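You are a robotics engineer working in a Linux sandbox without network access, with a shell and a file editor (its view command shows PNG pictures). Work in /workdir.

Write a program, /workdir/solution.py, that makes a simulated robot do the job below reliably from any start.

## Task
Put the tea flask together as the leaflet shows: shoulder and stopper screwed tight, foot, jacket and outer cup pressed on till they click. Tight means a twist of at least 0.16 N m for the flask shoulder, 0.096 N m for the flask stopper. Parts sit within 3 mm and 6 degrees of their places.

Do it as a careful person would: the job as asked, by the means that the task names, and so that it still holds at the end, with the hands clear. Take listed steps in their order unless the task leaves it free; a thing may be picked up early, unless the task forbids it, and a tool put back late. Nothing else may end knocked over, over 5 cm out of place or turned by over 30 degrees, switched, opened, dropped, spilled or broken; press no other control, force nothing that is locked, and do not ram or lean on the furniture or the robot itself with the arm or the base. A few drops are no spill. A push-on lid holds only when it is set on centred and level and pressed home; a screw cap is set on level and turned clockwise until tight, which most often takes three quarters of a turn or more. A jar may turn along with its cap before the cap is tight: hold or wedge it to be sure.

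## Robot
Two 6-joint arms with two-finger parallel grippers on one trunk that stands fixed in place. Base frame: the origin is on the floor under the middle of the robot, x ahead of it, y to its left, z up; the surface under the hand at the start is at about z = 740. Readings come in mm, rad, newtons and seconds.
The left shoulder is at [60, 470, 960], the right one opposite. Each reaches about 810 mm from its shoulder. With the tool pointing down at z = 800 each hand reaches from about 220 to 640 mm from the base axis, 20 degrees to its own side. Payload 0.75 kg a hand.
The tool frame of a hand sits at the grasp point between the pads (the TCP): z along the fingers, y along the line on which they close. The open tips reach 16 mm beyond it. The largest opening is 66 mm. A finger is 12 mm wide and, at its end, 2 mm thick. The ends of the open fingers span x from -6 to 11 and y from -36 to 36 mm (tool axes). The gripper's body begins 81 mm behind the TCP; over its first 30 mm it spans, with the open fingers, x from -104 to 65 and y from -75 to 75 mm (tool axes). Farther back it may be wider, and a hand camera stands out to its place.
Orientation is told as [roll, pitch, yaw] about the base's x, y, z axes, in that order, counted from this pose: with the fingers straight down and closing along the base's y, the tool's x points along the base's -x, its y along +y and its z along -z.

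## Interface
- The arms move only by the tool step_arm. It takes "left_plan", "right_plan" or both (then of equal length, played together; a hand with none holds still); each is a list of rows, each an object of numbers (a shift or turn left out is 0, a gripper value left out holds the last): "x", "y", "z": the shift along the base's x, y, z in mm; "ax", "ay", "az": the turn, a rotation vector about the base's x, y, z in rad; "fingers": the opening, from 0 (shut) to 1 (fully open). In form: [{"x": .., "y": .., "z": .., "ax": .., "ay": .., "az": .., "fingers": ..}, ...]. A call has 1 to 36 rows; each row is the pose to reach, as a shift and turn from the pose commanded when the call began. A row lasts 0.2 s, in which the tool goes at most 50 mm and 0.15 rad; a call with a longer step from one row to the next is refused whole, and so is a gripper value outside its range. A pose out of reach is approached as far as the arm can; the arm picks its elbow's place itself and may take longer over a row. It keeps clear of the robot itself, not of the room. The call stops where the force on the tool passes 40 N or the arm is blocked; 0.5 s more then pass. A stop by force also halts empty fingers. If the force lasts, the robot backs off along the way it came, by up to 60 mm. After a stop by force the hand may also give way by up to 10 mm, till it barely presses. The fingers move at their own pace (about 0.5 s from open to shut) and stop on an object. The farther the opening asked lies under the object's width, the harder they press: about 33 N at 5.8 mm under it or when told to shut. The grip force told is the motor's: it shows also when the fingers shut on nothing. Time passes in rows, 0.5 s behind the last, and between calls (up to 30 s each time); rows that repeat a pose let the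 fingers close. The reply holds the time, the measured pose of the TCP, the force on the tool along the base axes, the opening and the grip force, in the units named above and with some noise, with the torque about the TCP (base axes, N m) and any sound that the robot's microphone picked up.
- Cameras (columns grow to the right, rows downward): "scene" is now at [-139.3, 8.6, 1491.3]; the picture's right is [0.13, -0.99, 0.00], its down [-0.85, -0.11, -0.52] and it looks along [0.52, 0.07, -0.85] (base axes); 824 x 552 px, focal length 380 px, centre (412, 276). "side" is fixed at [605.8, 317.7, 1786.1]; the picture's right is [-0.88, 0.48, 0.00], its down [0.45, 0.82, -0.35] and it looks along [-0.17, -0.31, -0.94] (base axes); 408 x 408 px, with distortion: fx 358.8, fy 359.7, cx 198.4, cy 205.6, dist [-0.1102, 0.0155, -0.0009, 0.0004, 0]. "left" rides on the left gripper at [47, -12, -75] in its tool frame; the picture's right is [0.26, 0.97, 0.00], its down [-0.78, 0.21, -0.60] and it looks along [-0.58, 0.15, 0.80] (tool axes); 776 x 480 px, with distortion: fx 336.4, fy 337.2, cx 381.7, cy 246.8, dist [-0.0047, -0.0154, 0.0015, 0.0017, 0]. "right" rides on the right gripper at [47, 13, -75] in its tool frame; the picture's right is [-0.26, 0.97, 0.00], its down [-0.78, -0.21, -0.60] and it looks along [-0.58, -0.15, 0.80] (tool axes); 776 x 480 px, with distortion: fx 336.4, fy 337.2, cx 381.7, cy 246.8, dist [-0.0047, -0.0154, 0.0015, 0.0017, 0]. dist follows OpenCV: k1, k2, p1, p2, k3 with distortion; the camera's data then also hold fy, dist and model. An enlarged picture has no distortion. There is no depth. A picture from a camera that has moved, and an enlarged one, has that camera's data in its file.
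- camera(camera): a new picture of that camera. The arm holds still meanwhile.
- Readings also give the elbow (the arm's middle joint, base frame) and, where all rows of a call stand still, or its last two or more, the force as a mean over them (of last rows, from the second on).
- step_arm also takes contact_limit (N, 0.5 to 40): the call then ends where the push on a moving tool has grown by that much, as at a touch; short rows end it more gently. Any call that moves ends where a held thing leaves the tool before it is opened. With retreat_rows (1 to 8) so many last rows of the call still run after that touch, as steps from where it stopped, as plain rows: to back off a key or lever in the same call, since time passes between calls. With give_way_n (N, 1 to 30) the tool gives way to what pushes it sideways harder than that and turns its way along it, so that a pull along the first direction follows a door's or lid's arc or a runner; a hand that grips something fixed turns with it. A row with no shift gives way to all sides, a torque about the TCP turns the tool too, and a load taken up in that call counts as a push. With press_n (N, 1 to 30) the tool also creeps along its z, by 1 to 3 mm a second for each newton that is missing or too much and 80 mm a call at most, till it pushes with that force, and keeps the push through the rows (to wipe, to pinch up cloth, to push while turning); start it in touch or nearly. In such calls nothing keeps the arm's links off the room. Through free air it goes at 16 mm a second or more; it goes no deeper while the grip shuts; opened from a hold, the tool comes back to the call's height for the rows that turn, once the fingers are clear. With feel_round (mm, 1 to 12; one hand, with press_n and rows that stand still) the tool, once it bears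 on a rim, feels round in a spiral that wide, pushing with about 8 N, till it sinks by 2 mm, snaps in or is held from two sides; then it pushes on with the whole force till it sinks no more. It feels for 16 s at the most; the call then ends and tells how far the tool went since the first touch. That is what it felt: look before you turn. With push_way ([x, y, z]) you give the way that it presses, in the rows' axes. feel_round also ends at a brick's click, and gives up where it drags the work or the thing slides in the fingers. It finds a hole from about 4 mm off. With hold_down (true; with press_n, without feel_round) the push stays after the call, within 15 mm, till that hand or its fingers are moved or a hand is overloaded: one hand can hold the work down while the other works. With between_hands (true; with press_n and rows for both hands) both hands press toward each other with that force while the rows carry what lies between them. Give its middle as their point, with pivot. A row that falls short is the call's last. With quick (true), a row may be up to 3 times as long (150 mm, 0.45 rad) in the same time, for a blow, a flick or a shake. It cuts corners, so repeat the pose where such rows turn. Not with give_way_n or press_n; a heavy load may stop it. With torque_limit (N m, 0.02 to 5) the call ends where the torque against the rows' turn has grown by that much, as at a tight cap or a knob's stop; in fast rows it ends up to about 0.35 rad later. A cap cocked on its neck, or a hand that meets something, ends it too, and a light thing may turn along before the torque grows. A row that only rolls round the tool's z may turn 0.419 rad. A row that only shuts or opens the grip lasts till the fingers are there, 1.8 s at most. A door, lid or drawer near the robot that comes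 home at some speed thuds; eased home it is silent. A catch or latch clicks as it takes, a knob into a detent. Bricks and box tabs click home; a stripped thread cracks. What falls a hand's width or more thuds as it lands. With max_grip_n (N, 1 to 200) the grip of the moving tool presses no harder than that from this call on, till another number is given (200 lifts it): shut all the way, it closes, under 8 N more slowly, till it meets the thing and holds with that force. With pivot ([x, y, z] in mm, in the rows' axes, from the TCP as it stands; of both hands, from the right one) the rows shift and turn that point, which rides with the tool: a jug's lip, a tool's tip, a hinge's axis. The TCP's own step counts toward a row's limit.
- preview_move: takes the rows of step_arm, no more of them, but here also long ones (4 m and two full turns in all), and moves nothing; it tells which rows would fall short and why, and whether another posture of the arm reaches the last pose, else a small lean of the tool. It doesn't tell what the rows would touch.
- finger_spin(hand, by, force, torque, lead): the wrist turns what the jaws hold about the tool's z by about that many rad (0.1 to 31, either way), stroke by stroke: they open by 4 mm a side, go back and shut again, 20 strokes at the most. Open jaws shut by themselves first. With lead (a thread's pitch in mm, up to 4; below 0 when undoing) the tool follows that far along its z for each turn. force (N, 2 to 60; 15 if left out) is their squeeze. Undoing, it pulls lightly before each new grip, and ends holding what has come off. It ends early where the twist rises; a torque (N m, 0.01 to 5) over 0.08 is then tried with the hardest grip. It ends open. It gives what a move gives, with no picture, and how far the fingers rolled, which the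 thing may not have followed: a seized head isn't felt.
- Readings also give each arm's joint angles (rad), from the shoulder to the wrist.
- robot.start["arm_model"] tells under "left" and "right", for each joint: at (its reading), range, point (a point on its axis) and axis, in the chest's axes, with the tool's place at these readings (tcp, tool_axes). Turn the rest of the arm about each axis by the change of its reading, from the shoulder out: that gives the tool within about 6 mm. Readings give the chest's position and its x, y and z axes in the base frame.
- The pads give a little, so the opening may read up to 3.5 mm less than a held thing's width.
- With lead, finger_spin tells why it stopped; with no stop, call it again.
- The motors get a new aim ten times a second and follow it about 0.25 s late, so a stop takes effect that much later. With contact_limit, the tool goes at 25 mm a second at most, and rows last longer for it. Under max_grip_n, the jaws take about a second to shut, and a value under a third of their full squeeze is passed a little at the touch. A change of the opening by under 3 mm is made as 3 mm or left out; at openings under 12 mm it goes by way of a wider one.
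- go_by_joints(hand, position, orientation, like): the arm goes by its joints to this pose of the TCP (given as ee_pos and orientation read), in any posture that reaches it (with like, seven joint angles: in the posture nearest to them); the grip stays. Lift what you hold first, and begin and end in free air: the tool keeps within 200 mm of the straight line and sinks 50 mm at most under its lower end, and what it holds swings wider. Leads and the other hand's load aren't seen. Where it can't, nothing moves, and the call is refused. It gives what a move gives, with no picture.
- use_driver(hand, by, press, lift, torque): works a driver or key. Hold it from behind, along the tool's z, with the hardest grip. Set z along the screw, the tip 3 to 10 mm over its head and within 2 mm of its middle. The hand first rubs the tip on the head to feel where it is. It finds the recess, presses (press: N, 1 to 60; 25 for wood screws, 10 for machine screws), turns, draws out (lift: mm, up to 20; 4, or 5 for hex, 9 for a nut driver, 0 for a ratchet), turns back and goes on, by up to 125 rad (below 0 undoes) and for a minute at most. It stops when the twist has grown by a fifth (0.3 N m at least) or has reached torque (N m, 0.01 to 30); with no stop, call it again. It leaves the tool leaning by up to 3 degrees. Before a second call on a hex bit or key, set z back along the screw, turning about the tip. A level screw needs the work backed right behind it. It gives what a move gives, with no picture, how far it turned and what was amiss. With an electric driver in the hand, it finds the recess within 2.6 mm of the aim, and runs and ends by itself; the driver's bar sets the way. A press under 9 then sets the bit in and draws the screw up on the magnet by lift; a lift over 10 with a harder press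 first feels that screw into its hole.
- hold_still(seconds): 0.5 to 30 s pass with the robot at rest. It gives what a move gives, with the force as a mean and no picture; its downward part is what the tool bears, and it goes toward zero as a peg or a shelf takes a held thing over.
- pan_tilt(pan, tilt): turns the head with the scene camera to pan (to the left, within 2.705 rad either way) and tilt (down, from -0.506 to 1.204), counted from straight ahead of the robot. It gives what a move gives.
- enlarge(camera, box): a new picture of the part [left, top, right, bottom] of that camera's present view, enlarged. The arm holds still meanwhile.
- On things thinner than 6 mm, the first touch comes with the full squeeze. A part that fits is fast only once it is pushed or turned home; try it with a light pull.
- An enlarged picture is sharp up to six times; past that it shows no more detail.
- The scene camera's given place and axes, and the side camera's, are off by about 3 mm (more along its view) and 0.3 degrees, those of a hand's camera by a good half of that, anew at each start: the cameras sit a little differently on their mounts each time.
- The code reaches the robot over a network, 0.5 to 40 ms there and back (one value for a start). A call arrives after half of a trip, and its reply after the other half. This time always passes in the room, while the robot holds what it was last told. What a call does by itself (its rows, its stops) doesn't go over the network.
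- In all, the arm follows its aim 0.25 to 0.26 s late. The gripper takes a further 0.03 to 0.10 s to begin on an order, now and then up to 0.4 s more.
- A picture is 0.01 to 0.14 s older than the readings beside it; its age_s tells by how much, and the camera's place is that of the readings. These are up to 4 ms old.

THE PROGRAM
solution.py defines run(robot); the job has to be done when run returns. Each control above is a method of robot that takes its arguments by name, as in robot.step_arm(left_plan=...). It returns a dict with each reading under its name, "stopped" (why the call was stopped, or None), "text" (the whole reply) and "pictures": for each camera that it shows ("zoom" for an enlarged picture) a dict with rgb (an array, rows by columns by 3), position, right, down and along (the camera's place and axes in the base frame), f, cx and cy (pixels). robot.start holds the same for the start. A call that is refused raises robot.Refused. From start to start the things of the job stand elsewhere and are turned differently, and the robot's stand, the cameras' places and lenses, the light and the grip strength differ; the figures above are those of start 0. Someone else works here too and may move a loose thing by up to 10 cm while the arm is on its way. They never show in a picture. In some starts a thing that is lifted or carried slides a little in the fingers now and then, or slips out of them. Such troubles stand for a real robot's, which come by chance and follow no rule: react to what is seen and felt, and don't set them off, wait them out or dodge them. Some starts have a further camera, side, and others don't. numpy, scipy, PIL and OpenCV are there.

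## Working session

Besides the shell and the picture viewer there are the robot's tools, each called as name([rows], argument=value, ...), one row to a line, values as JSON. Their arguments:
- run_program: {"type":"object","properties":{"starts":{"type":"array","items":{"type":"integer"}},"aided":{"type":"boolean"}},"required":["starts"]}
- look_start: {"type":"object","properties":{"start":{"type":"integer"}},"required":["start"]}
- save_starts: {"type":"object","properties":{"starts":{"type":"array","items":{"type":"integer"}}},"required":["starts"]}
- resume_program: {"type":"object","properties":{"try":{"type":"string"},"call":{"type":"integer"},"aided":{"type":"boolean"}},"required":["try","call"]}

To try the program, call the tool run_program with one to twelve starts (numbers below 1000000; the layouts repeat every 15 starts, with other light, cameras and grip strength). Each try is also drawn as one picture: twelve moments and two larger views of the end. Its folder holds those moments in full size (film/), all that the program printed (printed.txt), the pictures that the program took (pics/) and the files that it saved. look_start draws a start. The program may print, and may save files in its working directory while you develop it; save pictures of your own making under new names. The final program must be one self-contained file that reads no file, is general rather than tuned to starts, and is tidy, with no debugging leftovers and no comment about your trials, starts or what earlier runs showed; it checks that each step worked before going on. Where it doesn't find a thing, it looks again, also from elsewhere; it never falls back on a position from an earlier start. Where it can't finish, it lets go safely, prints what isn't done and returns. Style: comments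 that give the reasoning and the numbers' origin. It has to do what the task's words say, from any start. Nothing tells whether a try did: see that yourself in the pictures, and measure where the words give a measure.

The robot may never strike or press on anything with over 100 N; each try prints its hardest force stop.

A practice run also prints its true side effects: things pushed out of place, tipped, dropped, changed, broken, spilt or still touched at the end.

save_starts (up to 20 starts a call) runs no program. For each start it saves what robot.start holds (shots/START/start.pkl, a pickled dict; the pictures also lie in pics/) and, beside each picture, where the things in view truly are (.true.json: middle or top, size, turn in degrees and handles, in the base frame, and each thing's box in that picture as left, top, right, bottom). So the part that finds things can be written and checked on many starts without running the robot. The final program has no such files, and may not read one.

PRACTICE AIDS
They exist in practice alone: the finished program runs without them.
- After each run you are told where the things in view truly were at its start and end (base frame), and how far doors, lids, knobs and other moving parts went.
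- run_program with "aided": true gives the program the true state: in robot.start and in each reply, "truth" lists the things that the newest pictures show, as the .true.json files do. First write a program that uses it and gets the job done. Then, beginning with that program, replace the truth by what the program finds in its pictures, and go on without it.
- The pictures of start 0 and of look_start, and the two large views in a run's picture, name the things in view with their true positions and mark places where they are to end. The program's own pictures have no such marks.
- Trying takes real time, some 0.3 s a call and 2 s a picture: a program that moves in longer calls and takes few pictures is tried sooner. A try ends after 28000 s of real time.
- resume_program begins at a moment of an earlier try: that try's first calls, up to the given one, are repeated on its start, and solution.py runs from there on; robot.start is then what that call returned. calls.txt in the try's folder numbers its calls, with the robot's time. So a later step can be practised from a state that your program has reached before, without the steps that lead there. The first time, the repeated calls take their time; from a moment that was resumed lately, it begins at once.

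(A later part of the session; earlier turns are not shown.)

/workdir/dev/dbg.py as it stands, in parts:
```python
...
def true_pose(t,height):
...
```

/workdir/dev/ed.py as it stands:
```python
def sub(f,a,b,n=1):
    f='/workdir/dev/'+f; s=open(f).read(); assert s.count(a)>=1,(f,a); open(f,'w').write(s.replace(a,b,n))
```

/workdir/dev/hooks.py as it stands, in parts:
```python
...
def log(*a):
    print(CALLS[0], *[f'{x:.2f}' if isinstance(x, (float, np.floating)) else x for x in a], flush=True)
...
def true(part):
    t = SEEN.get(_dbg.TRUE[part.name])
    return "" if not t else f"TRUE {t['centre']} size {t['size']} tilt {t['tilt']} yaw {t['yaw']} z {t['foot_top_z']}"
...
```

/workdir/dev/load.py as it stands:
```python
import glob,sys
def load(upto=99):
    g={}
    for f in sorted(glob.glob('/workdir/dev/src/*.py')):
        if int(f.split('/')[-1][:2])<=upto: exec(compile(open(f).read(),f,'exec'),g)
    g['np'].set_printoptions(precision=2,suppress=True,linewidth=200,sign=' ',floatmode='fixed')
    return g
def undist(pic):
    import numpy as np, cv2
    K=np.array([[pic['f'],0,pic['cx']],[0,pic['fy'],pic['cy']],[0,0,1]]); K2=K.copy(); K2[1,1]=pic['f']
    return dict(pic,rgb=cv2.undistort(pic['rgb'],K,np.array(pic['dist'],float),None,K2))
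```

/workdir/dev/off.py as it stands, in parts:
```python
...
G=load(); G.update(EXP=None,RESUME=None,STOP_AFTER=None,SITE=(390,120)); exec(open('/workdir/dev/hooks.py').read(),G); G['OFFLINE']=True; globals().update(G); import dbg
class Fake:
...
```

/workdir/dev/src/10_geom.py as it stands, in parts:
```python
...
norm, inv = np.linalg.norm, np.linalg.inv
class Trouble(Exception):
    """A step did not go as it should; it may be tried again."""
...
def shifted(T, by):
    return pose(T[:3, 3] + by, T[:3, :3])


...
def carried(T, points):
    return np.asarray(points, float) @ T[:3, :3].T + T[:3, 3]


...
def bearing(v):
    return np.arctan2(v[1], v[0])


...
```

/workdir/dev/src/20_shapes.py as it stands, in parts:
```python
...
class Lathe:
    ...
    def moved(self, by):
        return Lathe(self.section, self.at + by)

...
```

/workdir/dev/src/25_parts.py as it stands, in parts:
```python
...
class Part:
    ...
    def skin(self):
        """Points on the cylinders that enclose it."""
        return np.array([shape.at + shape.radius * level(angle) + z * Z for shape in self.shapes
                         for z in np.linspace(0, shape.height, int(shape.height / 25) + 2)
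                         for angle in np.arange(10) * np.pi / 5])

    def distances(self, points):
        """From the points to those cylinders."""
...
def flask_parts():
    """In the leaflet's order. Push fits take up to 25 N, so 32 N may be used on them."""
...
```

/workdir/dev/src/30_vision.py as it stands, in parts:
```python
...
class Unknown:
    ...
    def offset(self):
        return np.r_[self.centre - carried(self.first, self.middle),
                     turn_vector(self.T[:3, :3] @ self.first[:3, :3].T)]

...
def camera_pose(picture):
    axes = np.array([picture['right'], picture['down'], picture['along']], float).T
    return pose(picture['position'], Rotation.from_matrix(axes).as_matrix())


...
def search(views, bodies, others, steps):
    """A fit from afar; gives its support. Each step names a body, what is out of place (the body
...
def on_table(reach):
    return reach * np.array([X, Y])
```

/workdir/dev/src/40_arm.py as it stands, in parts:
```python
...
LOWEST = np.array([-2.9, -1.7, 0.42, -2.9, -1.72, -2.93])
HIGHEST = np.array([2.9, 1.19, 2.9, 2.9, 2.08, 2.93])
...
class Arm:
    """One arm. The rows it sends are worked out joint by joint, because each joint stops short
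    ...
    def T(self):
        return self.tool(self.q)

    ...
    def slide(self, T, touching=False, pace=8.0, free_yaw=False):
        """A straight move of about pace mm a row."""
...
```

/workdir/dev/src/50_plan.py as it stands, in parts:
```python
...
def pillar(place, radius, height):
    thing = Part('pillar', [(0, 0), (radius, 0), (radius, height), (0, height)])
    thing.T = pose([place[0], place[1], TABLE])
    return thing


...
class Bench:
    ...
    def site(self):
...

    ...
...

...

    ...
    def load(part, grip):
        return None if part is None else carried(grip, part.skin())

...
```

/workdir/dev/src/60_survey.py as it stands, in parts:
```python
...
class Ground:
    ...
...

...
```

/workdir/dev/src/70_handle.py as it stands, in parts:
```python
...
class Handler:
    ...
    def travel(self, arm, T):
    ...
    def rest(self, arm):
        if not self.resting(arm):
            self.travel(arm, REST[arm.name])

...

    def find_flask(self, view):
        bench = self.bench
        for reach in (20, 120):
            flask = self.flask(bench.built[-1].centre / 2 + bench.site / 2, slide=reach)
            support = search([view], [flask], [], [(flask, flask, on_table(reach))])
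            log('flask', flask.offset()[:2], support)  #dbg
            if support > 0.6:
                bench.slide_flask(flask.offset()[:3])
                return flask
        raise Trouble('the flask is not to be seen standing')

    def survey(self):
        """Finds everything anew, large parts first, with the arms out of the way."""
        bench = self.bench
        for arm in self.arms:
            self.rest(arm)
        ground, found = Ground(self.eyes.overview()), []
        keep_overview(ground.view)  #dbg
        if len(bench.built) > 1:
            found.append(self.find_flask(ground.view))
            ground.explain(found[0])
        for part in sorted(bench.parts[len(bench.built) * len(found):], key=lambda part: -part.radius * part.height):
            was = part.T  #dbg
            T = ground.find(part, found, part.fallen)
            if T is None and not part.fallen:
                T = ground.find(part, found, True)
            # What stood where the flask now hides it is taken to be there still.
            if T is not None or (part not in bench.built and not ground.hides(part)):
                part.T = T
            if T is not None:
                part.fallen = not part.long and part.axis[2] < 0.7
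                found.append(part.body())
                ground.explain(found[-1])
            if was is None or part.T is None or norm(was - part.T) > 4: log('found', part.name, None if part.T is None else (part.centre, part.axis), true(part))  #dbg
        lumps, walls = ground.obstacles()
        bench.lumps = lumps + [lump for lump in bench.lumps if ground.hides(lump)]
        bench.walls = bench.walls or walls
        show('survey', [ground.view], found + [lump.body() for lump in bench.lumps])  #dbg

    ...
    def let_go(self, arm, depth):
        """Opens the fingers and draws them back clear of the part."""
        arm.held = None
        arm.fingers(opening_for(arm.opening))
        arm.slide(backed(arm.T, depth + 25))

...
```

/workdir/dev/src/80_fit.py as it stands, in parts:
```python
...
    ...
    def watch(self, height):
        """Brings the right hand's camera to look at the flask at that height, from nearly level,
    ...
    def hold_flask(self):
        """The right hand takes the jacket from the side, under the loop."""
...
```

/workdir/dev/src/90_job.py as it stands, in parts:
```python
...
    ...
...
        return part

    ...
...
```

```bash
        log('ferry', part.name, arm.name, 'lean', np.arccos(-(part.T @ grip.tool)[2, 2]) / DEG, part.centre, '->', goal[:3, 3])  #dbg
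        self.take(arm, part, grip)
        self.set_down(arm, goal)
        self.locate(part)

    def bring(self, part, spots, wanted):
        """One step toward having the part on one of the spots, lying as is wanted: straight there,
        or within the left hand's reach, or else a neighbour that is in the way goes."""
        bench = self.bench
        plan = bench.plan_ferry(part, spots, wanted, self.arms)
        if not plan and not bench.can_take(part, [self.left]):
            plan = bench.plan_ferry(part, bench.spots(part, 720), lambda: bench.can_take(part, [self.left]), [self.right])
        if plan:
            return self.ferry(part, plan)
        for other, spots in bench.hindrances(part):
            plan = bench.plan_ferry(other, spots, lambda: True, self.arms)
            if plan:
                return self.ferry(other, plan)
        raise Trouble(f'no hand can move the {part.name}')
E
cat > src/80_fit.py <<'E'
# ----------------------------------------------------------------- fitting


class Fitter(Handler):
    """The left hand puts every part in. The right one lends it a view from the side, and holds
    the flask while it screws."""

    def watch(self, height):
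        """Brings the right hand's camera to look at the flask at that height, from nearly level,
        through the gap between its open fingers. Tells whether it had to move."""
        if self.watching is not None and abs(self.watching - height) < 45:
            return False
        arm, middle = self.right, self.bench.site + height * Z
        camera = self.eyes.mounts[arm.name][:3, 3]
        options = []
        for aside, lean, distance in itertools.product((0, 15, -15, 30, -30), (46, 38, 30, 22), (225, 260)):
            R = tool_axes(bearing(middle - arm.shoulder) + aside * DEG, lean * DEG)
            T = pose(middle - R @ (camera + distance * unit(TIP - camera)), R)
            options.append((0.1 * abs(aside) + 0.3 * (46 - lean) + 0.05 * distance, T))
        T = cheapest(options, lambda T: self.bench.rate(arm, [T], OPEN))[0]
        if T is None:
            raise Trouble('the right hand finds no place to look from')
        self.travel(arm, T)
        if arm.opening < OPEN - 3:
            arm.fingers(OPEN)
        self.watching = height
        return True

    def inspect(self, part, height, reach):
        """Measures the part, which may be `reach` mm off, and its host from two sides."""
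        bench, host = self.bench, self.bench[part.host]
        moved = self.watch(height)
        middle = bench.site + (height + 5) * Z
        wide = moved or reach > 25
        views = [self.eyes.from_hand(self.right, middle, 220 if wide else 160, *((8, 2.5 * DEG) if wide else (1.5, 0.4 * DEG))),
                 self.eyes.from_head(middle, 200)]
        flask, loose = self.flask(middle), part.body(reach / 2, min(reach / 3, 3 + reach / 10) * DEG)
        others = self.neighbours(middle, [part, *bench.built])
        search(views, [flask, loose], others, [(flask, views[0], sideways(views[0], 35 if wide else 6)),
                                               (loose, loose, reach * np.eye(3))])
        # The host has some play of its own; the liner, which stands on its pip, may lean.
        slid, lean = flask.offset()[:3], (2 * DEG, 2 * DEG, 0) if host.name == 'liner' else 0
        bodies = [Body(host.shapes, shifted(host.T, slid), (1, 1, 0.5), lean), loose]
        if len(bench.built) > 1:
            flask = self.flask(middle, host)
            flask.T = shifted(flask.T, slid)
            bodies.append(flask)
        fit(views, bodies, others, (4, 3, 2, 1.4, 1, 1))
        supports = np.array([[view.support(body, bodies + others) for body in (loose, flask)] for view in views])
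        show(f'inspect {part.name}', views, bodies, others)  #dbg
        log('inspect', part.name, 'flask', flask.offset()[:2], 'host', bodies[0].offset()[:2], 'loose', loose.offset()[:3], loose.offset()[3:] / DEG, 'cam', views[0].offset()[:3], views[0].offset()[3:] / DEG, supports[..., 0].ravel(), supports[..., 1].ravel().astype(int))  #dbg
        if supports[0, 0, 1] == 0 or (supports[..., 0] < 0.5)[supports[..., 1] > 20].any():
            if reach > 25:
                raise Trouble(f'the {part.name} cannot be made out at the flask')
            return self.inspect(part, height, 32)
        bench.slide_flask(flask.offset()[:3])
        host.T, part.T = shifted(bodies[0].T, -bodies[0].offset()[2] * Z), loose.T
        self.eyes.learn(self.right, views[0])
        if self.left.held:
            self.left.learn(part.T @ inv(self.left.grip))
            self.left.grip = inv(self.left.T) @ part.T

    def in_line(self, part, height):
        """The part's pose when upright at that height, with its base on its host's axis."""
        host = self.bench[part.host]
        up = min(TABLE + height - host.T[2, 3], host.height)
        return pose(np.r_[carried(host.T, up * Z)[:2], TABLE + height], turn_onto(part.axis, Z) @ part.T[:3, :3])

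    def line_up(self, part, height, tolerance):
        arm = self.left
        for attempt in range(9):
            goal = self.in_line(part, height)
            miss, tilt = part.T[:3, 3] - goal[:3, 3], angle_between(part.axis, Z)
            log('  line', height, miss, tilt / DEG, arm.force)  #dbg
            if norm(miss[:2]) < tolerance * (1 + attempt / 8) and abs(miss[2]) < 2 + tolerance and tilt < 1.5 * tolerance * DEG:
                return
            if abs(miss[2]) < 1.5:
                goal[2, 3] = part.T[2, 3]
            arm.home_in(goal @ inv(arm.grip), arm.grip[:3, 3], tolerance + 1.5 * Z, free_yaw=not part.wall)
            self.inspect(part, height, 5)
        raise Trouble(f'the {part.name} does not come in line')

    def enter(self, part):
        """Lowers the part through its narrowest entry. The clearance of about 1 mm is little more
        than the arm's play, so where the part lands on the rim it is lifted and lined up anew."""
        arm, gate = self.left, part.gates[-1]
        for _ in range(6):
            self.line_up(part, gate, 0.8)
            way, rim = part.excess, part.T[2, 3] - TABLE - gate + 3
            self.lower(arm, np.unique(np.r_[np.arange(rim - 1, min(rim + 7, way), 1.8), np.arange(way, rim + 7, -5),
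                                            way + np.array([2.5, 5, 7.5])]))
            self.inspect(part, (gate + part.seat) / 2, 5)
            log('landed', part.name, part.excess, true(part))  #dbg
            if part.entered or part.twist or 'cup' in part.name:
                return
            arm.slide(shifted(arm.T, 6 * Z))
            self.inspect(part, gate, 5)
        raise Trouble(f'the {part.name} does not go in')

    def offer(self, part):
        """Carries the part over the flask and lowers it in till it bears."""
        arm = self.left
        goal, hover = self.bench.mounting(part, arm.grip)[0], part.gates[0] + 15
        if goal is None:
            raise Trouble(f'the left hand has no room to put the {part.name} in')
        self.travel(arm, shifted(goal, hover * Z) @ inv(arm.grip))
        if not part.long:
            self.check_grip(arm)
        self.inspect(part, hover - 10, 24 if part.long else 18)
        self.line_up(part, hover, 6)
        for gate in part.gates[:-1]:
            self.line_up(part, gate, 2.0 if part.long else 1.3)
        self.enter(part)

    def press(self, arm, most, travel):
        """Pushes straight down, harder and harder, following the part as it goes in, till it
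        has gone that far or has clicked."""
        line = arm.tool(arm.aim)
        top, push, last = arm.T[2, 3], 0, arm.T[2, 3]
        for _ in range(30):
            if arm.T[2, 3] > last - 1:
                push += 4
            if push > most or 'snap' in arm.heard or top - arm.T[2, 3] > travel:
                break
            last = arm.T[2, 3]
            arm.bear(shifted(line, (last - line[2, 3]) * Z), push)
            log('  press', push, arm.T[:3, 3] - line[:3, 3], arm.force, arm.moment)  #dbg
        arm.bear(shifted(line, (arm.T[2, 3] - line[2, 3]) * Z), 1)

    def push_down(self, part):
        """Pushes a ring home with a fingertip on either side of what it goes over."""
        arm, top = self.left, part.excess + part.seat + part.height + 4
        R = tool_axes(VIEW_HEADING)
        T = pose(self.in_line(part, top)[:3, 3] - R @ TIP, R)
        opening = 2 * part.radius - 1.6 * part.wall
        self.close_in(arm, part, Grip(0, inv(part.T) @ T, opening - 18, -20))
        way = part.excess + 4
        self.lower(arm, np.arange(2, way + 3, 2.5))
        self.press(arm, part.push, arm.T[2, 3] - T[2, 3] + way + 3)
        arm.slide(shifted(T, 15 * Z))

    def hold_flask(self):
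        """The right hand takes the jacket from the side, under the loop."""
        grip = self.bench.plan_hold()
        if grip is None:
            raise Trouble('the right hand has no room to hold the flask')
        self.close_in(self.right, self.bench['jacket'], grip)
        self.right.fingers(0)
        log('holding', self.right.opening, self.right.force)  #dbg

    def screw(self, part):
        arm = self.left
        self.hold_flask()
        arm.held = None
        for stroke in range(6):
            while arm.aim[5] < HIGHEST[5] - 0.3:
                step = 0.25
                q = arm.solve(shifted(arm.tool(arm.aim), -3 * step / (2 * np.pi) * Z), arm.aim)
                q[5] += step
                try:
                    arm.follow([arm.aim, q], touching=True)
                except Trouble as trouble:
                    log(trouble)
                log('  turn', arm.q[5], (arm.read - arm.order)[5] / DEG, arm.T[:3, 3], arm.force, arm.moment[2], self.robot.hold_still(seconds=0.5)['right_moment'][2], true(part)[5:30], true(part)[-30:])  #dbg
                if abs(arm.moment[2]) > 0.45:
                    break
            if abs(arm.moment[2]) > 0.45:
                break
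            arm.fingers(part.width + 12)
            arm.swing([np.r_[arm.aim[:5], LOWEST[5] + 0.1]])
            arm.fingers(0)
        arm.fingers(part.width + 12)
        self.let_go(self.right, 40)
        part.fast = True

    def drive_home(self, part):
        """Screws or presses the part that has entered to its seat, and lets it go."""
        arm = self.left
        if part.twist:
            self.screw(part)
        elif part.click or (part.pinch and part.excess > 1.5):
            self.press(arm, part.push, part.excess + 3)
            part.fast = part.fast or 'snap' in arm.heard
            self.inspect(part, part.seat + 10, 5)
            log('pressed', part.name, part.excess, true(part))  #dbg
        self.let_go(arm, part.taken.depth + (20 if part.long else 0))
        self.inspect(part, part.seat + 10, 5 + max(part.excess, 0))

    def seated(self, part):
        """The task allows 3 mm and 6 degrees; the pictures are good to about 1 mm and 1 degree."""
        aside = norm((part.T - self.in_line(part, part.seat))[:2, 3])
        log('seated?', part.name, aside, part.excess, angle_between(part.axis, Z) / DEG, part.fast, true(part))  #dbg
        if part.twist and part.fast or 'cup' in part.name: return True  #dbg
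        return (aside < 2.5 and abs(part.excess) < 2 and angle_between(part.axis, Z) < 5 * DEG
                and (part.fast or not (part.click or part.twist)))
E
cat > src/90_job.py <<'E'
# --------------------------------------------------------------------- job


class Job(Fitter):
    """Builds the flask part by part. Each attempt begins with what the cameras show, so after
    any trouble it is enough to free the hands, look again and go on from there."""

    def found(self, part):
        if part.T is None:
            self.seek(part)
        return part

    def set_boot(self, boot):
        """Chooses where to build, clears that place and brings the boot there."""
        bench = self.bench
        for _ in range(12):
            self.glance()
            self.found(boot)
            bench.choose_site()
            part = next(bench.in_the_way(), None)
            if part:
                self.bring(part, bench.spots(part, 600), lambda: bench.can_take(part, [self.left], later=True))
            elif boot.axis[2] > 0.7 and norm(boot.T[:3, 3] - bench.site) < 1:
                return
            else:
                self.bring(boot, [(0, bench.site[:2])], lambda: boot.axis[2] > 0.7)
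        raise Trouble('no place to build has been cleared')

    def fetch(self, part):
        """Gets the part into the left hand in a way that it can be put in."""
        bench = self.bench
        for _ in range(6):
            self.glance()
            grip = bench.plan_mount(self.found(part))
            if grip:
                return self.take(self.left, part, grip)
            reach = 560 if part.twist or part.click or part.long else 630
            self.bring(part, bench.spots(part, reach), lambda: bench.plan_mount(part))
        raise Trouble(f'the {part.name} cannot be brought within reach')

    def left_on_flask(self, part):
        """Whether an earlier attempt has left the part on the flask; if so it is measured there."""
        if not part.taken or (part.T is not None and part.distances(self.bench.site + 10 * Z) > 30):
            return False
        part.T = pose(self.bench.site + (part.seat + 5) * Z, turn(part.yaw * Z))
        try:
            self.inspect(part, part.seat + 10, 26)
        except Trouble:
            part.T = None
        return part.T is not None

    def mount(self, part):
        arm = self.left
        if not self.left_on_flask(part):
            self.fetch(part)
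            arm.heard = ''
            self.offer(part)
            self.drive_home(part)
        elif part.pinch and not self.seated(part):
            self.grasp(arm, part, self.bench.plan_regrip(part))
            if not part.entered:
                arm.slide(shifted(arm.T, 15 * Z))
                self.offer(part)
            self.drive_home(part)
        if not part.pinch and not self.seated(part):
            self.push_down(part)
            self.inspect(part, part.seat + 10, 5 + max(part.excess, 0))
        if not self.seated(part):
            raise Trouble(f'the {part.name} does not sit as it should')
        if part.twist:  #dbg
            delta = part.excess  #dbg
            for p in self.bench.parts[self.bench.parts.index(part):]:  #dbg
                if part.name == 'shoulder' or p is part:  #dbg
                    p.seat += delta  #dbg
                    p.gates = tuple(g + delta for g in p.gates)  #dbg
        part.T = shifted(part.T, -part.excess * Z)

    def free_hand(self, arm):
        """What has entered the flask stays there; anything else goes back where it was taken."""
        part = arm.held
        if part and not (self.bench.on_flask(part) and part.entered):
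            arm.slide(shifted(arm.T, (part.gates[0] + 10 - part.seat - part.excess if self.bench.on_flask(part) else 15) * Z))
            arm.settle(arm.q)
            self.set_down(arm, part.source)
        elif not self.resting(arm):
            self.let_go(arm, 40)
            arm.settle(arm.q)

    def persist(self, step, part):
        for attempt in range(8):
            try:
                if attempt:
                    for arm in self.arms:
                        self.free_hand(arm)
                if attempt or part is self.bench.parts[0]:
                    self.survey()
                step(part)
                return True
            except (Trouble, self.robot.Refused) as trouble:
                print(f'{part.name}: {trouble}')
                log('TROUBLE', part.name, trouble)  #dbg
        return False

    def clear_away(self):
        """Leaves the hands empty and at rest, as far as that can be done safely."""
        for arm in self.arms:
            for action in (self.free_hand, self.rest):
                try:
                    action(arm)
                except (Trouble, self.robot.Refused) as trouble:
                    print(trouble)

    def build(self):
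        """Gives the parts that are not in place."""
        bench = self.bench
        for part in bench.parts[len(bench.built):]:
            checkpoint(self, part.name)  #dbg
            if not self.persist(self.mount if bench.built else self.set_boot, part):
                break
            bench.built.append(part)
            if part.name == STOP_AFTER: break  #dbg
        self.clear_away()
        return bench.parts[len(bench.built):]


def run(robot):
    robot = Spy(robot)  #dbg
    left_out = Job(robot).build()
    print('Not put in: ' + ', '.join(part.name for part in left_out) if left_out else 'The flask is together.')
E
python3 - <<'E'
from ed import sub
f='src/25_parts.py'
sub(f,'''    wall     the wall's thickness, if it can be carried by that
    """
''','''    wall     the wall's thickness, if it can be carried by that

    T is its pose, None while unknown; taken and source are the last grip on it and where it lay
    then; fallen tells that it may lie any way up, and fast that it has clicked or is tight.
    """
''')
sub(f,"        self.T = None\n","        self.T = self.taken = self.source = None\n        self.fallen, self.fast, self.yaw = False, False, 0.0\n")
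sub(f,'''    def body(self, shift''','''    @property
    def excess(self):
        """How far it is above its seat."""
        return self.T[2, 3] - TABLE - self.seat

    @property
    def entered(self):
        return self.T[2, 3] - TABLE < self.gates[-1] - 5

    def body(self, shift''')
f='src/40_arm.py'
sub(f,'''                self.order, self.aim = self.read, self.q
''','''                self.order, self.aim = self.read, self.q
                if self.held and 'left the tool' in reply['stopped']:
                    self.held.T, self.held.fallen, self.held = None, True, None
''')
f='src/55_eyes.py'
sub(f,'''    def from_head(self, middle, size):
        view = View(self.enlarge('scene', camera_pose(self.lenses['scene']), middle, size))
        view.blockers = [Body(hand_slabs(arm.opening), arm.T) for arm in self.arms]
        return view
''','''    @staticmethod
    def blockers(arms):
        """The pieces of the robot that may be in the way of a look."""
        bodies = [Body([Slab(TABLE, (0, DECK_FRONT + 5), (-700, 700), DECK_TOP)], pose())]
        for arm in arms:
            elbow, wrist, _ = arm.links(arm.q)
            bodies.append(Body(hand_slabs(arm.opening), arm.T))
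            for a, b, radius in ((wrist, elbow, 45), (elbow, arm.shoulder, 70)):
                link = Lathe([(0, -radius), (radius, -radius), (radius, 340), (0, 340)])
                bodies.append(Body([link], pose(a, turn_onto(Z, unit(b - a)))))
        return bodies

    def from_head(self, middle, size):
        view = View(self.enlarge('scene', camera_pose(self.lenses['scene']), middle, size))
        view.blockers = self.blockers(self.arms)
        return view
''')
sub(f,"        view.blockers = [Body(hand_slabs(arm.opening), arm.T) for arm in self.arms]\n","        view.blockers = self.blockers(self.arms)\n")
sub(f,"[Body(hand_slabs(other.opening), other.T) for other in self.arms if other is not arm]","self.blockers([other for other in self.arms if other is not arm])")
f='src/60_survey.py'
sub(f,'''    def under(self''','''    def hides(self, thing):
        """Whether the place where the thing last was is largely behind what has been found."""
        shape = thing.T is not None and self.shape_of(thing.body())
        return np.any(shape) and self.known[shape].mean() > 0.4

    def under(self''')
f='src/50_plan.py'
sub(f,"point = carried(part.T, part.pinch if part.long else part.height / 2 * Z)","point = carried(part.T, part.pinch or part.height / 2 * Z)")
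sub(f,"if not to_mount or (abs(roll) < 20 and","if not to_mount or (part.long and abs(roll) < 20 and")
sub(f,"    leans = (0,) if to_mount","    if part.axis[2] < 0:\n        return found\n    leans = (0,) if to_mount")
sub(f,'''        self.parts, self.built, self.lumps, self.walls = flask_parts(), [], [], None
''','''        self.parts, self.built, self.lumps, self.walls, self.chosen = flask_parts(), [], [], None, None
''')
sub(f,'''        return self.parts[0].T[:3, 3]

    def things(self):
        return [thing for thing in self.parts + self.lumps if thing.T is not None]
''','''        return self.parts[0].T[:3, 3] if self.built else self.chosen

    def things(self):
        return [thing for thing in self.parts + self.lumps if thing.T is not None]

    def loose(self):
        return [part for part in self.parts[len(self.built):] if part.T is not None]

    def on_flask(self, part):
        return part is not self.parts[0] and bool(self.built) and norm((part.centre - self.site)[:2]) < 25

    def slide_flask(self, by):
        for part in self.built:
            part.T = shifted(part.T, by)
''')
sub(f,"touching=(), away=(), alone=False):","touching=(), away=(), also=(), alone=False):")
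sub(f,"Things that are `away` by then are left out; so is the other arm, if this one is `alone`.","Things may be `away` by then, or `also` there; the other arm is away if this one is `alone`.")
sub(f,"            for thing in self.things():\n                left_out","            for thing in [*self.things(), *also]:\n                left_out")
sub(f,'''    def mounting(self''','''    def can_take(self, part, arms, later=False):
        """Now, or later, when the parts before it are in the flask."""
        before = self.parts[:self.parts.index(part)] if later else []
        flask = [pillar(self.site, 42, max(one.seat + one.height for one in before))] if before else []
        return any(self.rate_grip(arm, part, grip, away=before, also=flask, alone=True) < np.inf
                   for arm in arms for grip in grips(part, arm, False))

    def choose_site(self):
        """A place at which both hands can work at the flask's full height, and to which the fewest
        parts have to be moved. The boot lands up to 20 mm off, so a new place needs that margin."""
        def cost(site, margin):
            far = [norm((site - arm.shoulder)[:2]) for arm in (self.left, self.right)]
            lumps = [lump.distances(site) for lump in self.lumps]
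            if not (395 + margin < far[0] < 500 - margin and far[1] < 750 - margin and site[0] > 300 + margin) or min(lumps + [99]) < 90:
                return np.inf
            crowd = sum(part.distances(site + 10 * Z) < SITE_ROOM + margin / 2 for part in self.loose()[1:])
            return 10 * crowd + 0.05 * norm(site - BEST_SITE) + margin / 2 - 3 * np.array_equal(site, self.chosen)
        grid = [np.array([x, y, TABLE]) for x in range(300, 520, 10) for y in range(0, 300, 10)]
        self.chosen = min([(np.r_[self.parts[0].T[:2, 3], TABLE], 0)] + [(site, 22) for site in grid], key=lambda one: cost(*one))[0]

    def in_the_way(self):
        """Parts that are too near the site, or that no hand could take with the flask standing."""
        for part in self.loose()[1:]:
            if part.distances(self.site + 10 * Z) < SITE_ROOM or (
                    self.can_take(part, (self.left, self.right)) and not self.can_take(part, (self.left, self.right), later=True)):
                yield part

    def mounting(self''')
sub(f,'''    def gap(self''','''    def plan_regrip(self, part):
        """The last grip on a part that is in the flask, from the side on which there is room."""
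        T = self.mounting(part, inv(part.taken.tool), away=[part], alone=True)[0]
        if T is None:
            raise Trouble(f'the left hand has no room to take the {part.name} again')
        if len(part.shapes) == 1:
            part.T = pose(part.T[:3, 3], turn_onto(Z, part.axis) @ T[:3, :3])
        return part.taken

    def plan_hold(self, **context):
        """A grip for the right hand on the standing jacket, from the side and under the loop."""
        arm, jacket, options = self.right, self['jacket'], []
        for aside, lean, height in itertools.product(range(-30, 31, 10), (74, 82), (92, 84)):
            R = tool_axes(bearing(jacket.centre - arm.shoulder) + aside * DEG, lean * DEG)
            T = pose(carried(jacket.T, height * Z) - R @ (TIP - 10 * Z), R)
            options.append((0.1 * abs(aside), Grip(0, inv(jacket.T) @ T, jacket.width, 30)))
        return cheapest(options, lambda grip: self.rate(arm, [backed(jacket.T @ grip.tool, back) for back in (0, 30, 65)],
                                                        OPEN, touching=self.built, **context))[0]

    def gap(self''')
sub(f,'''        """Free poses for the part, as it lies now but turned about the vertical, with costs."""
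        lying = pose(part.T[:3, 3] - part.centre * [1, 1, 0], part.T[:3, :3])
''','''        """Free poses for the part, with costs: as it lies now but turned about the vertical, or
        stood up again if it has fallen over."""
        ways = [shifted(part.T, -part.centre * [1, 1, 0])]
        if not part.long and abs(part.axis[2]) < 0.7:
            ways.append(pose(TABLE * Z, turn_onto(part.axis, Z) @ part.T[:3, :3]))
''')
sub(f,'''        options = [(cost + 0.02 * abs(more),
                    pose([*spot, 0], turn((bearing(spot - arm.shoulder[:2]) - facing + more * DEG) * Z)) @ lying)
                   for cost, spot in spots for more in (0, 45, -45, 90, -90, 135, -135, 180)]''','''        options = [(cost + 0.02 * abs(more) + 30 * (way is not ways[-1]),
                    pose([*spot, 0], turn((bearing(spot - arm.shoulder[:2]) - facing + more * DEG) * Z)) @ way)
                   for cost, spot in spots for more in (0, 45, -45, 90, -90, 135, -135, 180) for way in ways]''')
sub(f,"if gap > 14]","if gap > 22]")
sub(f,"def spots(self, part, site, reach):","def spots(self, part, reach):")
sub(f,"norm(grid - site[:2], axis=1)","norm(grid - self.site[:2], axis=1)")
sub(f,"(apart > 100) &","(apart > SITE_ROOM + 20) &")
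sub(f,'''    def plan_ferry(self, part, spots, check, arms):
        """An arm, a grip and a pose on one of the spots at which the part passes the check."""''','''    def hindrances(self, part):
        """The parts most likely to keep a hand from this one, or from the lanes in which the arms
        lie low beside the flask; each with spots on which it would not."""
        lanes = [self.site + far * level(bearing(arm.shoulder - self.site)) for arm in (self.left, self.right) for far in (120, 200)]
        needed = np.array([part.centre, *lanes])
        others = sorted((other for other in self.loose() if other is not part),
                        key=lambda other: (other.distances(needed) + [0, 30, 30, 60, 60]).min())
        return [(other, [(cost, spot) for cost, spot in self.spots(other, 630) if norm(needed[:, :2] - spot, axis=1).min() > 130])
                for other in others[:3]]

    def plan_ferry(self, part, spots, check, arms):
        """An arm, a grip and a pose on one of the spots with which the check is passed, or None."""''')
sub(f,"passed, part.T = check(part), was","passed, part.T = check(), was")
sub(f,"        tried, places, best =","        if not spots:\n            return None\n        tried, places, best =")
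sub(f,'''FLASK_HEIGHT = 250.0
''','''# The hand's body reaches 75 mm to each side: so much must be free round the flask, and more.
BEST_SITE, SITE_ROOM = np.array([385.0, 140.0, TABLE]), 90.0
''')
s=open('hooks.py').read()
a=s.index('def truth_survey'); b=s.index('def checkpoint')
s=s[:a]+'''def keep_overview(v):
    if not OFFLINE: pickle.dump(dict(rgb=v.rgb, f=v.f, cx=v.origin[0] + .5, cy=v.origin[1] + .5, position=v.T[:3, 3], right=v.T[:3, 0], down=v.T[:3, 1], along=v.T[:3, 2], truth=SEEN), open(f'overview{CALLS[0]}.pkl', 'wb'))
'''+s[b:]
s=s.replace("ims = [np.pad(i, ((0, 552 - i.shape[0]), (0, 0), (0, 0))) for i in ims]","ims = [np.pad(i, ((0, max(552 - i.shape[0], 0)), (0, 0), (0, 0))) for i in ims]")
s=s.replace('return t and f"TRUE','return "" if not t else f"TRUE')
s=s.replace("calls=CALLS[0], watching","chosen=b.chosen, calls=CALLS[0], watching").replace("    CALLS[0] = S['calls'];","    b.chosen = S.get('chosen'); CALLS[0] = S['calls'];")
open('hooks.py','w').write(s)
E
python3 build.py
```

```text
bash: line 205: git: command not found
2056 lines
```

```bash
cd /workdir/dev && mkdir -p bak && cp -r src bak/src_$(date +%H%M) && python3 - <<'E'
from ed import sub
f='src/70_handle.py'
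s=open(f).read()
a=s.index('    def find_flask'); b=s.index('    def survey')
s=s[:a]+'''    def find_flask(self, view):
        """The flask in the picture, with or without the next part on it, whichever fits better."""
        bench = self.bench
        following = bench.parts[len(bench.built)]
        more = [shape.moved(following.seat * Z) for shape in following.shapes[:1]]
        for reach, enough in ((20, 0.6), (120, 0.6), (4, 0.35)):
            flasks = [self.flask(bench.site / 2 + bench.built[-1].centre / 2, slide=reach) for _ in range(2)]
            flasks[1].shapes = flasks[1].shapes + more
            supports = [search([view], [flask], [], [(flask, flask, on_table(reach))]) for flask in flasks]
            log('flask', flasks[0].offset()[:2], flasks[1].offset()[:2], np.array(supports))  #dbg
            if max(supports) > enough:
                flask = flasks[np.argmax(supports)]
                bench.slide_flask(flask.offset()[:3])
                return flask
        raise Trouble('the flask is not to be seen standing')

'''+s[b:]
open(f,'w').write(s)
sub(f,"if len(bench.built) > 1:\n            found.append","if bench.built:\n            found.append")
sub(f,"bench.parts[len(bench.built) * len(found):]","bench.parts[len(bench.built):]")
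sub(f,"if T is not None or (part not in bench.built and not ground.hides(part)):","if T is not None or not ground.hides(part):")
sub('src/80_fit.py',"        self.travel(arm, shifted(goal, hover * Z) @ inv(arm.grip))\n","        part.yaw = bearing(goal[:, 0])\n        self.travel(arm, shifted(goal, hover * Z) @ inv(arm.grip))\n")
E
cat > dry.py <<'E'
"""Kinematic dry run of the planner: python3 dry.py n1 n2 ... (>=100: random layouts)"""
from off import *
import json,time,traceback
def layout(n):
    if n<15:
        S={}
        for f in sorted(glob.glob(f'/workdir/shots/{n}/pics/*.true.json')):
            d=json.load(open(f))
            for t in (d if isinstance(d,list) else d.get('things',d)): S[t['name']]=t
        return S
    r=np.random.default_rng(n); base=layout(n%15); S={k:v for k,v in base.items() if k not in dbg.TRUE.values() or k=='liner block'}
    pool=np.array([t['centre'][:2] for m in range(15) for k,t in layout(m).items() if k in dbg.TRUE.values() and k!='liner block'])
    placed=[pillar(S.get('liner block',dict(centre=[610,340]))['centre'],45,24)]; W=walls(S)
    for p in sorted(flask_parts(),key=lambda p:-p.height):
        while True:
            xy=pool[r.integers(len(pool))]+r.normal(size=2)*25
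            t=dict(name=dbg.TRUE[p.name],centre=[*xy,740+(p.radius if p.long else p.height/2)],yaw=r.uniform(-180,180),tilt=90*p.long)
            p.T=dbg.true_pose(t,p.height); P=carried(p.T,p.skin())
            if 255<xy[0]<760 and P[:,0].min()>195 and W.query(P[:,:2])[0].min()>25 and min(o.distances(P).min() for o in placed)>18: break
        placed.append(p); S[t['name']]=t
    return S
def walls(S):
    c=S.get('flask leaflet',dict(centre=[760,-110]))['centre']
    return cKDTree([(x,y) for x in range(int(c[0])-95,1000,8) for y in range(int(c[1])-215,int(c[1])+215,8)]+[(x,y) for x in range(835,900,8) for y in range(405,740,8)])
def send(s,orders,fingers=None,**k):
    s.order=s.read=np.array(orders[-1])
    if fingers is not None: s.opening=fingers or s.want
    if s.held: s.held.T=s.T@s.grip
    if ((s.read<LOWEST-.1)|(s.read>HIGHEST+.1)).any(): EV.append(f'LIMIT {s.name} {s.read}')
def settle(s,q): s.order=s.read=s.aim=q
Arm.send,Arm.settle,Arm.lag=send,settle,lambda s,q:0*q
class FE:
    def __init__(s,robot,arms): s.mounts={a.name:inv(a.read_pose)@camera_pose(robot.start['pictures'][a.name]) for a in arms}
    def calibrate(s,a): pass
G['Eyes']=FE; EV=[]; rng=np.random.default_rng(0)
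def lg(*a):
    if a[0]=='ferry': EV.append(f'{a[1]}:{a[2][0]}{a[4]:.0f}')
    if a[0]=='TROUBLE': EV.append(f'!!{a[1]}: {a[2]}')
    if V and a[0] in('ferry','TROUBLE','==== checkpoint'): print(*a)
G['log']=lg; G['print']=lambda *a:None; V=os.environ.get('V')
class Dry(Job):
    def survey(s):
        b=s.bench
        for a in s.arms: s.rest(a)
        if b.walls is None:
            for p in b.parts: p.T=dbg.true_pose(s.S[dbg.TRUE[p.name]],p.height)
            b.lumps=[pillar(s.S.get('liner block',dict(centre=[610,340]))['centre'],54,25)]; b.walls=walls(s.S)
    def glance(s): pass
    def sight(s,*a): pass
    def check_grip(s,a): pass
    def locate(s,p): p.T=shifted(p.T,np.r_[rng.normal(size=2)*8,0])
    def close_in(s,arm,part,grip): arm.want=grip.width; Job.close_in(s,arm,part,grip)
    def inspect(s,part,height,reach): s.watch(height)
    def lower(s,arm,depths):
        p=arm.held
        if p: arm.slide(shifted(arm.T,-(p.excess if s.bench.on_flask(p) else 14)*Z))
        return True
    def press(s,arm,*a): arm.heard='snap'
    def screw(s,part): s.hold_flask(); s.let_go(s.right,40); part.fast=True
    def persist(s,step,part):
        try:
            if part is s.bench.parts[0]: s.survey()
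            step(part); return True
        except Trouble as e: lg('TROUBLE',part.name,e); return False
def dry(n):
    EV.clear(); t=time.process_time(); f=Fake(); f.Refused=ZeroDivisionError; j=Dry(f); j.S=layout(n)
    out=j.build(); print(n,'OK' if not out else 'FAIL',f'{time.process_time()-t:.0f}s',j.bench.site[:2].round(),len(EV),' '.join(EV),flush=True); return j
if __name__=='__main__':
    for n in sys.argv[1:]:
        try: dry(int(n))
        except Exception: print(n,traceback.format_exc()[-700:])
E
(timeout 560 python3 dry.py 0 2 4 6 8 10 12 14 > /tmp/d1.txt & timeout 560 python3 dry.py 1 3 5 7 9 11 13 > /tmp/d2.txt; wait); cat /tmp/d1.txt /tmp/d2.txt | cut -c1-420
```

```text
0 Traceback (most recent call last):
  File "/workdir/dev/dry.py", line 70, in <module>
    try: dry(int(n))
         ~~~^^^^^^^^
  File "/workdir/dev/dry.py", line 67, in dry
    out=j.build(); print(n,'OK' if not out else 'FAIL',f'{time.process_time()-t:.0f}s',j.bench.site[:2].round(),len(EV),' '.join(EV),flush=True); return j
  File "/workdir/dev/src/90_job.py", line 117, in build
    checkpoint(self, part.name)  #dbg
    ~~~~~~~~~~^^^^^^^^^^^^^^^^^
  File "<string>", line 39, in checkpoint
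AttributeError: 'FE' object has no attribute 'lenses'

2 Traceback (most recent call last):
  File "/workdir/dev/dry.py", line 70, in <module>
    try: dry(int(n))
         ~~~^^^^^^^^
  File "/workdir/dev/dry.py", line 67, in dry
    out=j.build(); print(n,'OK' if not out else 'FAIL',f'{time.process_time()-t:.0f}s',j.bench.site[:2].round(),len(EV),' '.join(EV),flush=True); return j
  File "/workdir/dev/src/90_job.py", line 117, in build
    checkpoint(self, part.name)  #dbg
    ~~~~~~~~~~^^^^^^^^^^^^^^^^^
  File "<string>", line 39, in checkpoint
AttributeError: 'FE' object has no attribute 'lenses'

4 Traceback (most recent call last):
  File "/workdir/dev/dry.py", line 70, in <module>
    try: dry(int(n))
         ~~~^^^^^^^^
  File "/workdir/dev/dry.py", line 67, in dry
    out=j.build(); print(n,'OK' if not out else 'FAIL',f'{time.process_time()-t:.0f}s',j.bench.site[:2].round(),len(EV),' '.join(EV),flush=True); return j
  File "/workdir/dev/src/90_job.py", line 117, in build
    checkpoint(self, part.name)  #dbg
    ~~~~~~~~~~^^^^^^^^^^^^^^^^^
  File "<string>", line 39, in checkpoint
AttributeError: 'FE' object has no attribute 'lenses'

6 Traceback (most recent call last):
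  File "/workdir/dev/dry.py", line 70, in <module>
    try: dry(int(n))
         ~~~^^^^^^^^
  File "/workdir/dev/dry.py", line 67, in dry
    out=j.build(); print(n,'OK' if not out else 'FAIL',f'{time.process_time()-t:.0f}s',j.bench.site[:2].round(),len(EV),' '.join(EV),flush=True); return j
  File "/workdir/dev/src/90_job.py", line 117, in build
    checkpoint(self, part.name)  #dbg
    ~~~~~~~~~~^^^^^^^^^^^^^^^^^
  File "<string>", line 39, in checkpoint
AttributeError: 'FE' object has no attribute 'lenses'

8 Traceback (most recent call last):
  File "/workdir/dev/dry.py", line 70, in <module>
    try: dry(int(n))
         ~~~^^^^^^^^
  File "/workdir/dev/dry.py", line 67, in dry
    out=j.build(); print(n,'OK' if not out else 'FAIL',f'{time.process_time()-t:.0f}s',j.bench.site[:2].round(),len(EV),' '.join(EV),flush=True); return j
  File "/workdir/dev/src/90_job.py", line 117, in build
    checkpoint(self, part.name)  #dbg
    ~~~~~~~~~~^^^^^^^^^^^^^^^^^
  File "<string>", line 39, in checkpoint
AttributeError: 'FE' object has no attribute 'lenses'

10 Traceback (most recent call last):
  File "/workdir/dev/dry.py", line 70, in <module>
    try: dry(int(n))
         ~~~^^^^^^^^
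  File "/workdir/dev/dry.py", line 67, in dry
    out=j.build(); print(n,'OK' if not out else 'FAIL',f'{time.process_time()-t:.0f}s',j.bench.site[:2].round(),len(EV),' '.join(EV),flush=True); return j
  File "/workdir/dev/src/90_job.py", line 117, in build
    checkpoint(self, part.name)  #dbg
    ~~~~~~~~~~^^^^^^^^^^^^^^^^^
  File "<string>", line 39, in checkpoint
AttributeError: 'FE' object has no attribute 'lenses'

12 Traceback (most recent call last):
  File "/workdir/dev/dry.py", line 70, in <module>
    try: dry(int(n))
         ~~~^^^^^^^^
  File "/workdir/dev/dry.py", line 67, in dry
    out=j.build(); print(n,'OK' if not out else 'FAIL',f'{time.process_time()-t:.0f}s',j.bench.site[:2].round(),len(EV),' '.join(EV),flush=True); return j
  File "/workdir/dev/src/90_job.py", line 117, in build
    checkpoint(self, part.name)  #dbg
    ~~~~~~~~~~^^^^^^^^^^^^^^^^^
  File "<string>", line 39, in checkpoint
AttributeError: 'FE' object has no attribute 'lenses'

14 Traceback (most recent call last):
  File "/workdir/dev/dry.py", line 70, in <module>
    try: dry(int(n))
         ~~~^^^^^^^^
  File "/workdir/dev/dry.py", line 67, in dry
    out=j.build(); print(n,'OK' if not out else 'FAIL',f'{time.process_time()-t:.0f}s',j.bench.site[:2].round(),len(EV),' '.join(EV),flush=True); return j
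  File "/workdir/dev/src/90_job.py", line 117, in build
    checkpoint(self, part.name)  #dbg
    ~~~~~~~~~~^^^^^^^^^^^^^^^^^
  File "<string>", line 39, in checkpoint
AttributeError: 'FE' object has no attribute 'lenses'

1 Traceback (most recent call last):
  File "/workdir/dev/dry.py", line 70, in <module>
    try: dry(int(n))
         ~~~^^^^^^^^
  File "/workdir/dev/dry.py", line 67, in dry
    out=j.build(); print(n,'OK' if not out else 'FAIL',f'{time.process_time()-t:.0f}s',j.bench.site[:2].round(),len(EV),' '.join(EV),flush=True); return j
  File "/workdir/dev/src/90_job.py", line 117, in build
    checkpoint(self, part.name)  #dbg
    ~~~~~~~~~~^^^^^^^^^^^^^^^^^
  File "<string>", line 39, in checkpoint
AttributeError: 'FE' object has no attribute 'lenses'

3 Traceback (most recent call last):
  File "/workdir/dev/dry.py", line 70, in <module>
    try: dry(int(n))
         ~~~^^^^^^^^
  File "/workdir/dev/dry.py", line 67, in dry
    out=j.build(); print(n,'OK' if not out else 'FAIL',f'{time.process_time()-t:.0f}s',j.bench.site[:2].round(),len(EV),' '.join(EV),flush=True); return j
  File "/workdir/dev/src/90_job.py", line 117, in build
    checkpoint(self, part.name)  #dbg
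    ~~~~~~~~~~^^^^^^^^^^^^^^^^^
  File "<string>", line 39, in checkpoint
AttributeError: 'FE' object has no attribute 'lenses'

5 Traceback (most recent call last):
  File "/workdir/dev/dry.py", line 70, in <module>
    try: dry(int(n))
         ~~~^^^^^^^^
  File "/workdir/dev/dry.py", line 67, in dry
    out=j.build(); print(n,'OK' if not out else 'FAIL',f'{time.process_time()-t:.0f}s',j.bench.site[:2].round(),len(EV),' '.join(EV),flush=True); return j
  File "/workdir/dev/src/90_job.py", line 117, in build
    checkpoint(self, part.name)  #dbg
    ~~~~~~~~~~^^^^^^^^^^^^^^^^^
  File "<string>", line 39, in checkpoint
AttributeError: 'FE' object has no attribute 'lenses'

7 Traceback (most recent call last):
  File "/workdir/dev/dry.py", line 70, in <module>
    try: dry(int(n))
         ~~~^^^^^^^^
  File "/workdir/dev/dry.py", line 67, in dry
    out=j.build(); print(n,'OK' if not out else 'FAIL',f'{time.process_time()-t:.0f}s',j.bench.site[:2].round(),len(EV),' '.join(EV),flush=True); return j
  File "/workdir/dev/src/90_job.py", line 117, in build
    checkpoint(self, part.name)  #dbg
    ~~~~~~~~~~^^^^^^^^^^^^^^^^^
  File "<string>", line 39, in checkpoint
AttributeError: 'FE' object has no attribute 'lenses'

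9 Traceback (most recent call last):
  File "/workdir/dev/dry.py", line 70, in <module>
    try: dry(int(n))
         ~~~^^^^^^^^
  File "/workdir/dev/dry.py", line 67, in dry
    out=j.build(); print(n,'OK' if not out else 'FAIL',f'{time.process_time()-t:.0f}s',j.bench.site[:2].round(),len(EV),' '.join(EV),flush=True); return j
  File "/workdir/dev/src/90_job.py", line 117, in build
    checkpoint(self, part.name)  #dbg
    ~~~~~~~~~~^^^^^^^^^^^^^^^^^
  File "<string>", line 39, in checkpoint
AttributeError: 'FE' object has no attribute 'lenses'

11 Traceback (most recent call last):
  File "/workdir/dev/dry.py", line 70, in <module>
    try: dry(int(n))
         ~~~^^^^^^^^
  File "/workdir/dev/dry.py", line 67, in dry
    out=j.build(); print(n,'OK' if not out else 'FAIL',f'{time.process_time()-t:.0f}s',j.bench.site[:2].round(),len(EV),' '.join(EV),flush=True); return j
  File "/workdir/dev/src/90_job.py", line 117, in build
    checkpoint(self, part.name)  #dbg
    ~~~~~~~~~~^^^^^^^^^^^^^^^^^
  File "<string>", line 39, in checkpoint
AttributeError: 'FE' object has no attribute 'lenses'

13 Traceback (most recent call last):
  File "/workdir/dev/dry.py", line 70, in <module>
    try: dry(int(n))
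         ~~~^^^^^^^^
  File "/workdir/dev/dry.py", line 67, in dry
    out=j.build(); print(n,'OK' if not out else 'FAIL',f'{time.process_time()-t:.0f}s',j.bench.site[:2].round(),len(EV),' '.join(EV),flush=True); return j
  File "/workdir/dev/src/90_job.py", line 117, in build
    checkpoint(self, part.name)  #dbg
    ~~~~~~~~~~^^^^^^^^^^^^^^^^^
  File "<string>", line 39, in checkpoint
AttributeError: 'FE' object has no attribute 'lenses'
```

```bash
cd /workdir/dev && sed -i "s/^G\['Eyes'\]=FE;/G['Eyes']=FE; G['checkpoint']=lambda j,t:lg('==== checkpoint',t);/; s/except Exception: print(n,traceback.format_exc()\[-700:\])/except Exception: print(n,traceback.format_exc()[-500:]); break/" dry.py
cat > dr.sh <<'E'
#!/bin/bash
export OMP_NUM_THREADS=1 OPENBLAS_NUM_THREADS=1
a=();b=();i=0; for n in "$@"; do if ((i++%2)); then a+=($n); else b+=($n); fi; done
python3 dry.py "${a[@]}" > /tmp/d1.txt & python3 dry.py "${b[@]}" > /tmp/d2.txt; wait; sort -n /tmp/d1.txt /tmp/d2.txt | cut -c1-330
E
chmod +x dr.sh; timeout 560 ./dr.sh $(seq 0 14)
```

```text
0 OK 10s [ 331.00   89.00] 6 boot:l12 cushion:l37 loop:r37 gasket:r0 stopper:r43 inner cup:r0
1 OK 31s [ 345.00  161.00] 6 liner:l0 boot:l0 jacket:l34 gasket:r37 strainer:r22 stopper:r0
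2 OK 7s [ 340.00  154.00] 7 jacket:l0 boot:l22 cushion:l30 loop:r0 strainer:r12 shoulder:r0 stopper:l12
3 OK 9s [ 370.00  134.00] 6 shoulder:l0 boot:l22 loop:r0 strainer:l30 stopper:r48 inner cup:r0
4 OK 8s [ 376.00  142.00] 7 liner:l0 boot:l0 loop:r37 shoulder:l12 stopper:r0 inner cup:r0 outer cup:l37
5 FAIL 4s [ 344.00  113.00] 9 shoulder:l0 boot:l22 shoulder:l0 strainer:l0 shoulder:lnan shoulder:l0 shoulder:l0 shoulder:l0 !!liner: the liner cannot be brought within reach
6 OK 12s [ 401.00  156.00] 8 outer cup:l0 boot:l0 cushion:l0 foot:l30 strainer:r0 shoulder:r0 stopper:l43 inner cup:r22
7 OK 19s [ 361.00  146.00] 8 strainer:l0 boot:l0 cushion:l43 liner:l26 loop:r43 shoulder:rnan stopper:r48 inner cup:r0
8 OK 9s [ 321.00   75.00] 6 inner cup:l0 boot:l0 foot:l22 jacket:l30 loop:r22 shoulder:l12
9 OK 13s [ 383.00  186.00] 11 boot:l0 foot:l30 cushion:r0 LIMIT left [-0.61  0.70  2.71  0.18 -1.84  0.05] jacket:l21 LIMIT left [-0.59  0.71  2.73  0.20 -1.85  0.06] loop:r0 gasket:r0 shoulder:r0 stopper:r48 inner cup:r0
10 OK 22s [ 385.00  122.00] 7 boot:l0 jacket:l34 loop:l22 gasket:r0 shoulder:r48 stopper:r43 inner cup:r12
11 OK 9s [ 375.00  147.00] 10 outer cup:l0 boot:lnan outer cup:l0 liner:l0 strainer:l48 shoulder:l0 foot:l48 loop:r30 stopper:r12 inner cup:r0
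12 FAIL 5s [ 370.00  145.00] 5 strainer:l0 boot:l12 loop:r0 shoulder:r0 !!shoulder: the right hand has no room to hold the flask
13 OK 10s [ 341.00  155.00] 9 shoulder:l0 boot:l0 foot:l12 cushion:l30 liner:l26 loop:r30 gasket:r12 stopper:l0 inner cup:r0
14 OK 16s [ 338.00  133.00] 9 boot:l0 foot:l12 outer cup:l0 shoulder:l0 jacket:l41 loop:r0 strainer:r22 stopper:r0 inner cup:r0/workdir/dev/src/70_handle.py:242: RuntimeWarning: invalid value encountered in arccos
  log('ferry', part.name, arm.name, 'lean', np.arccos(-(part.T @ grip.tool)[2, 2]) / DEG, part.centre, '->', goal[:3, 3])  #dbg
```

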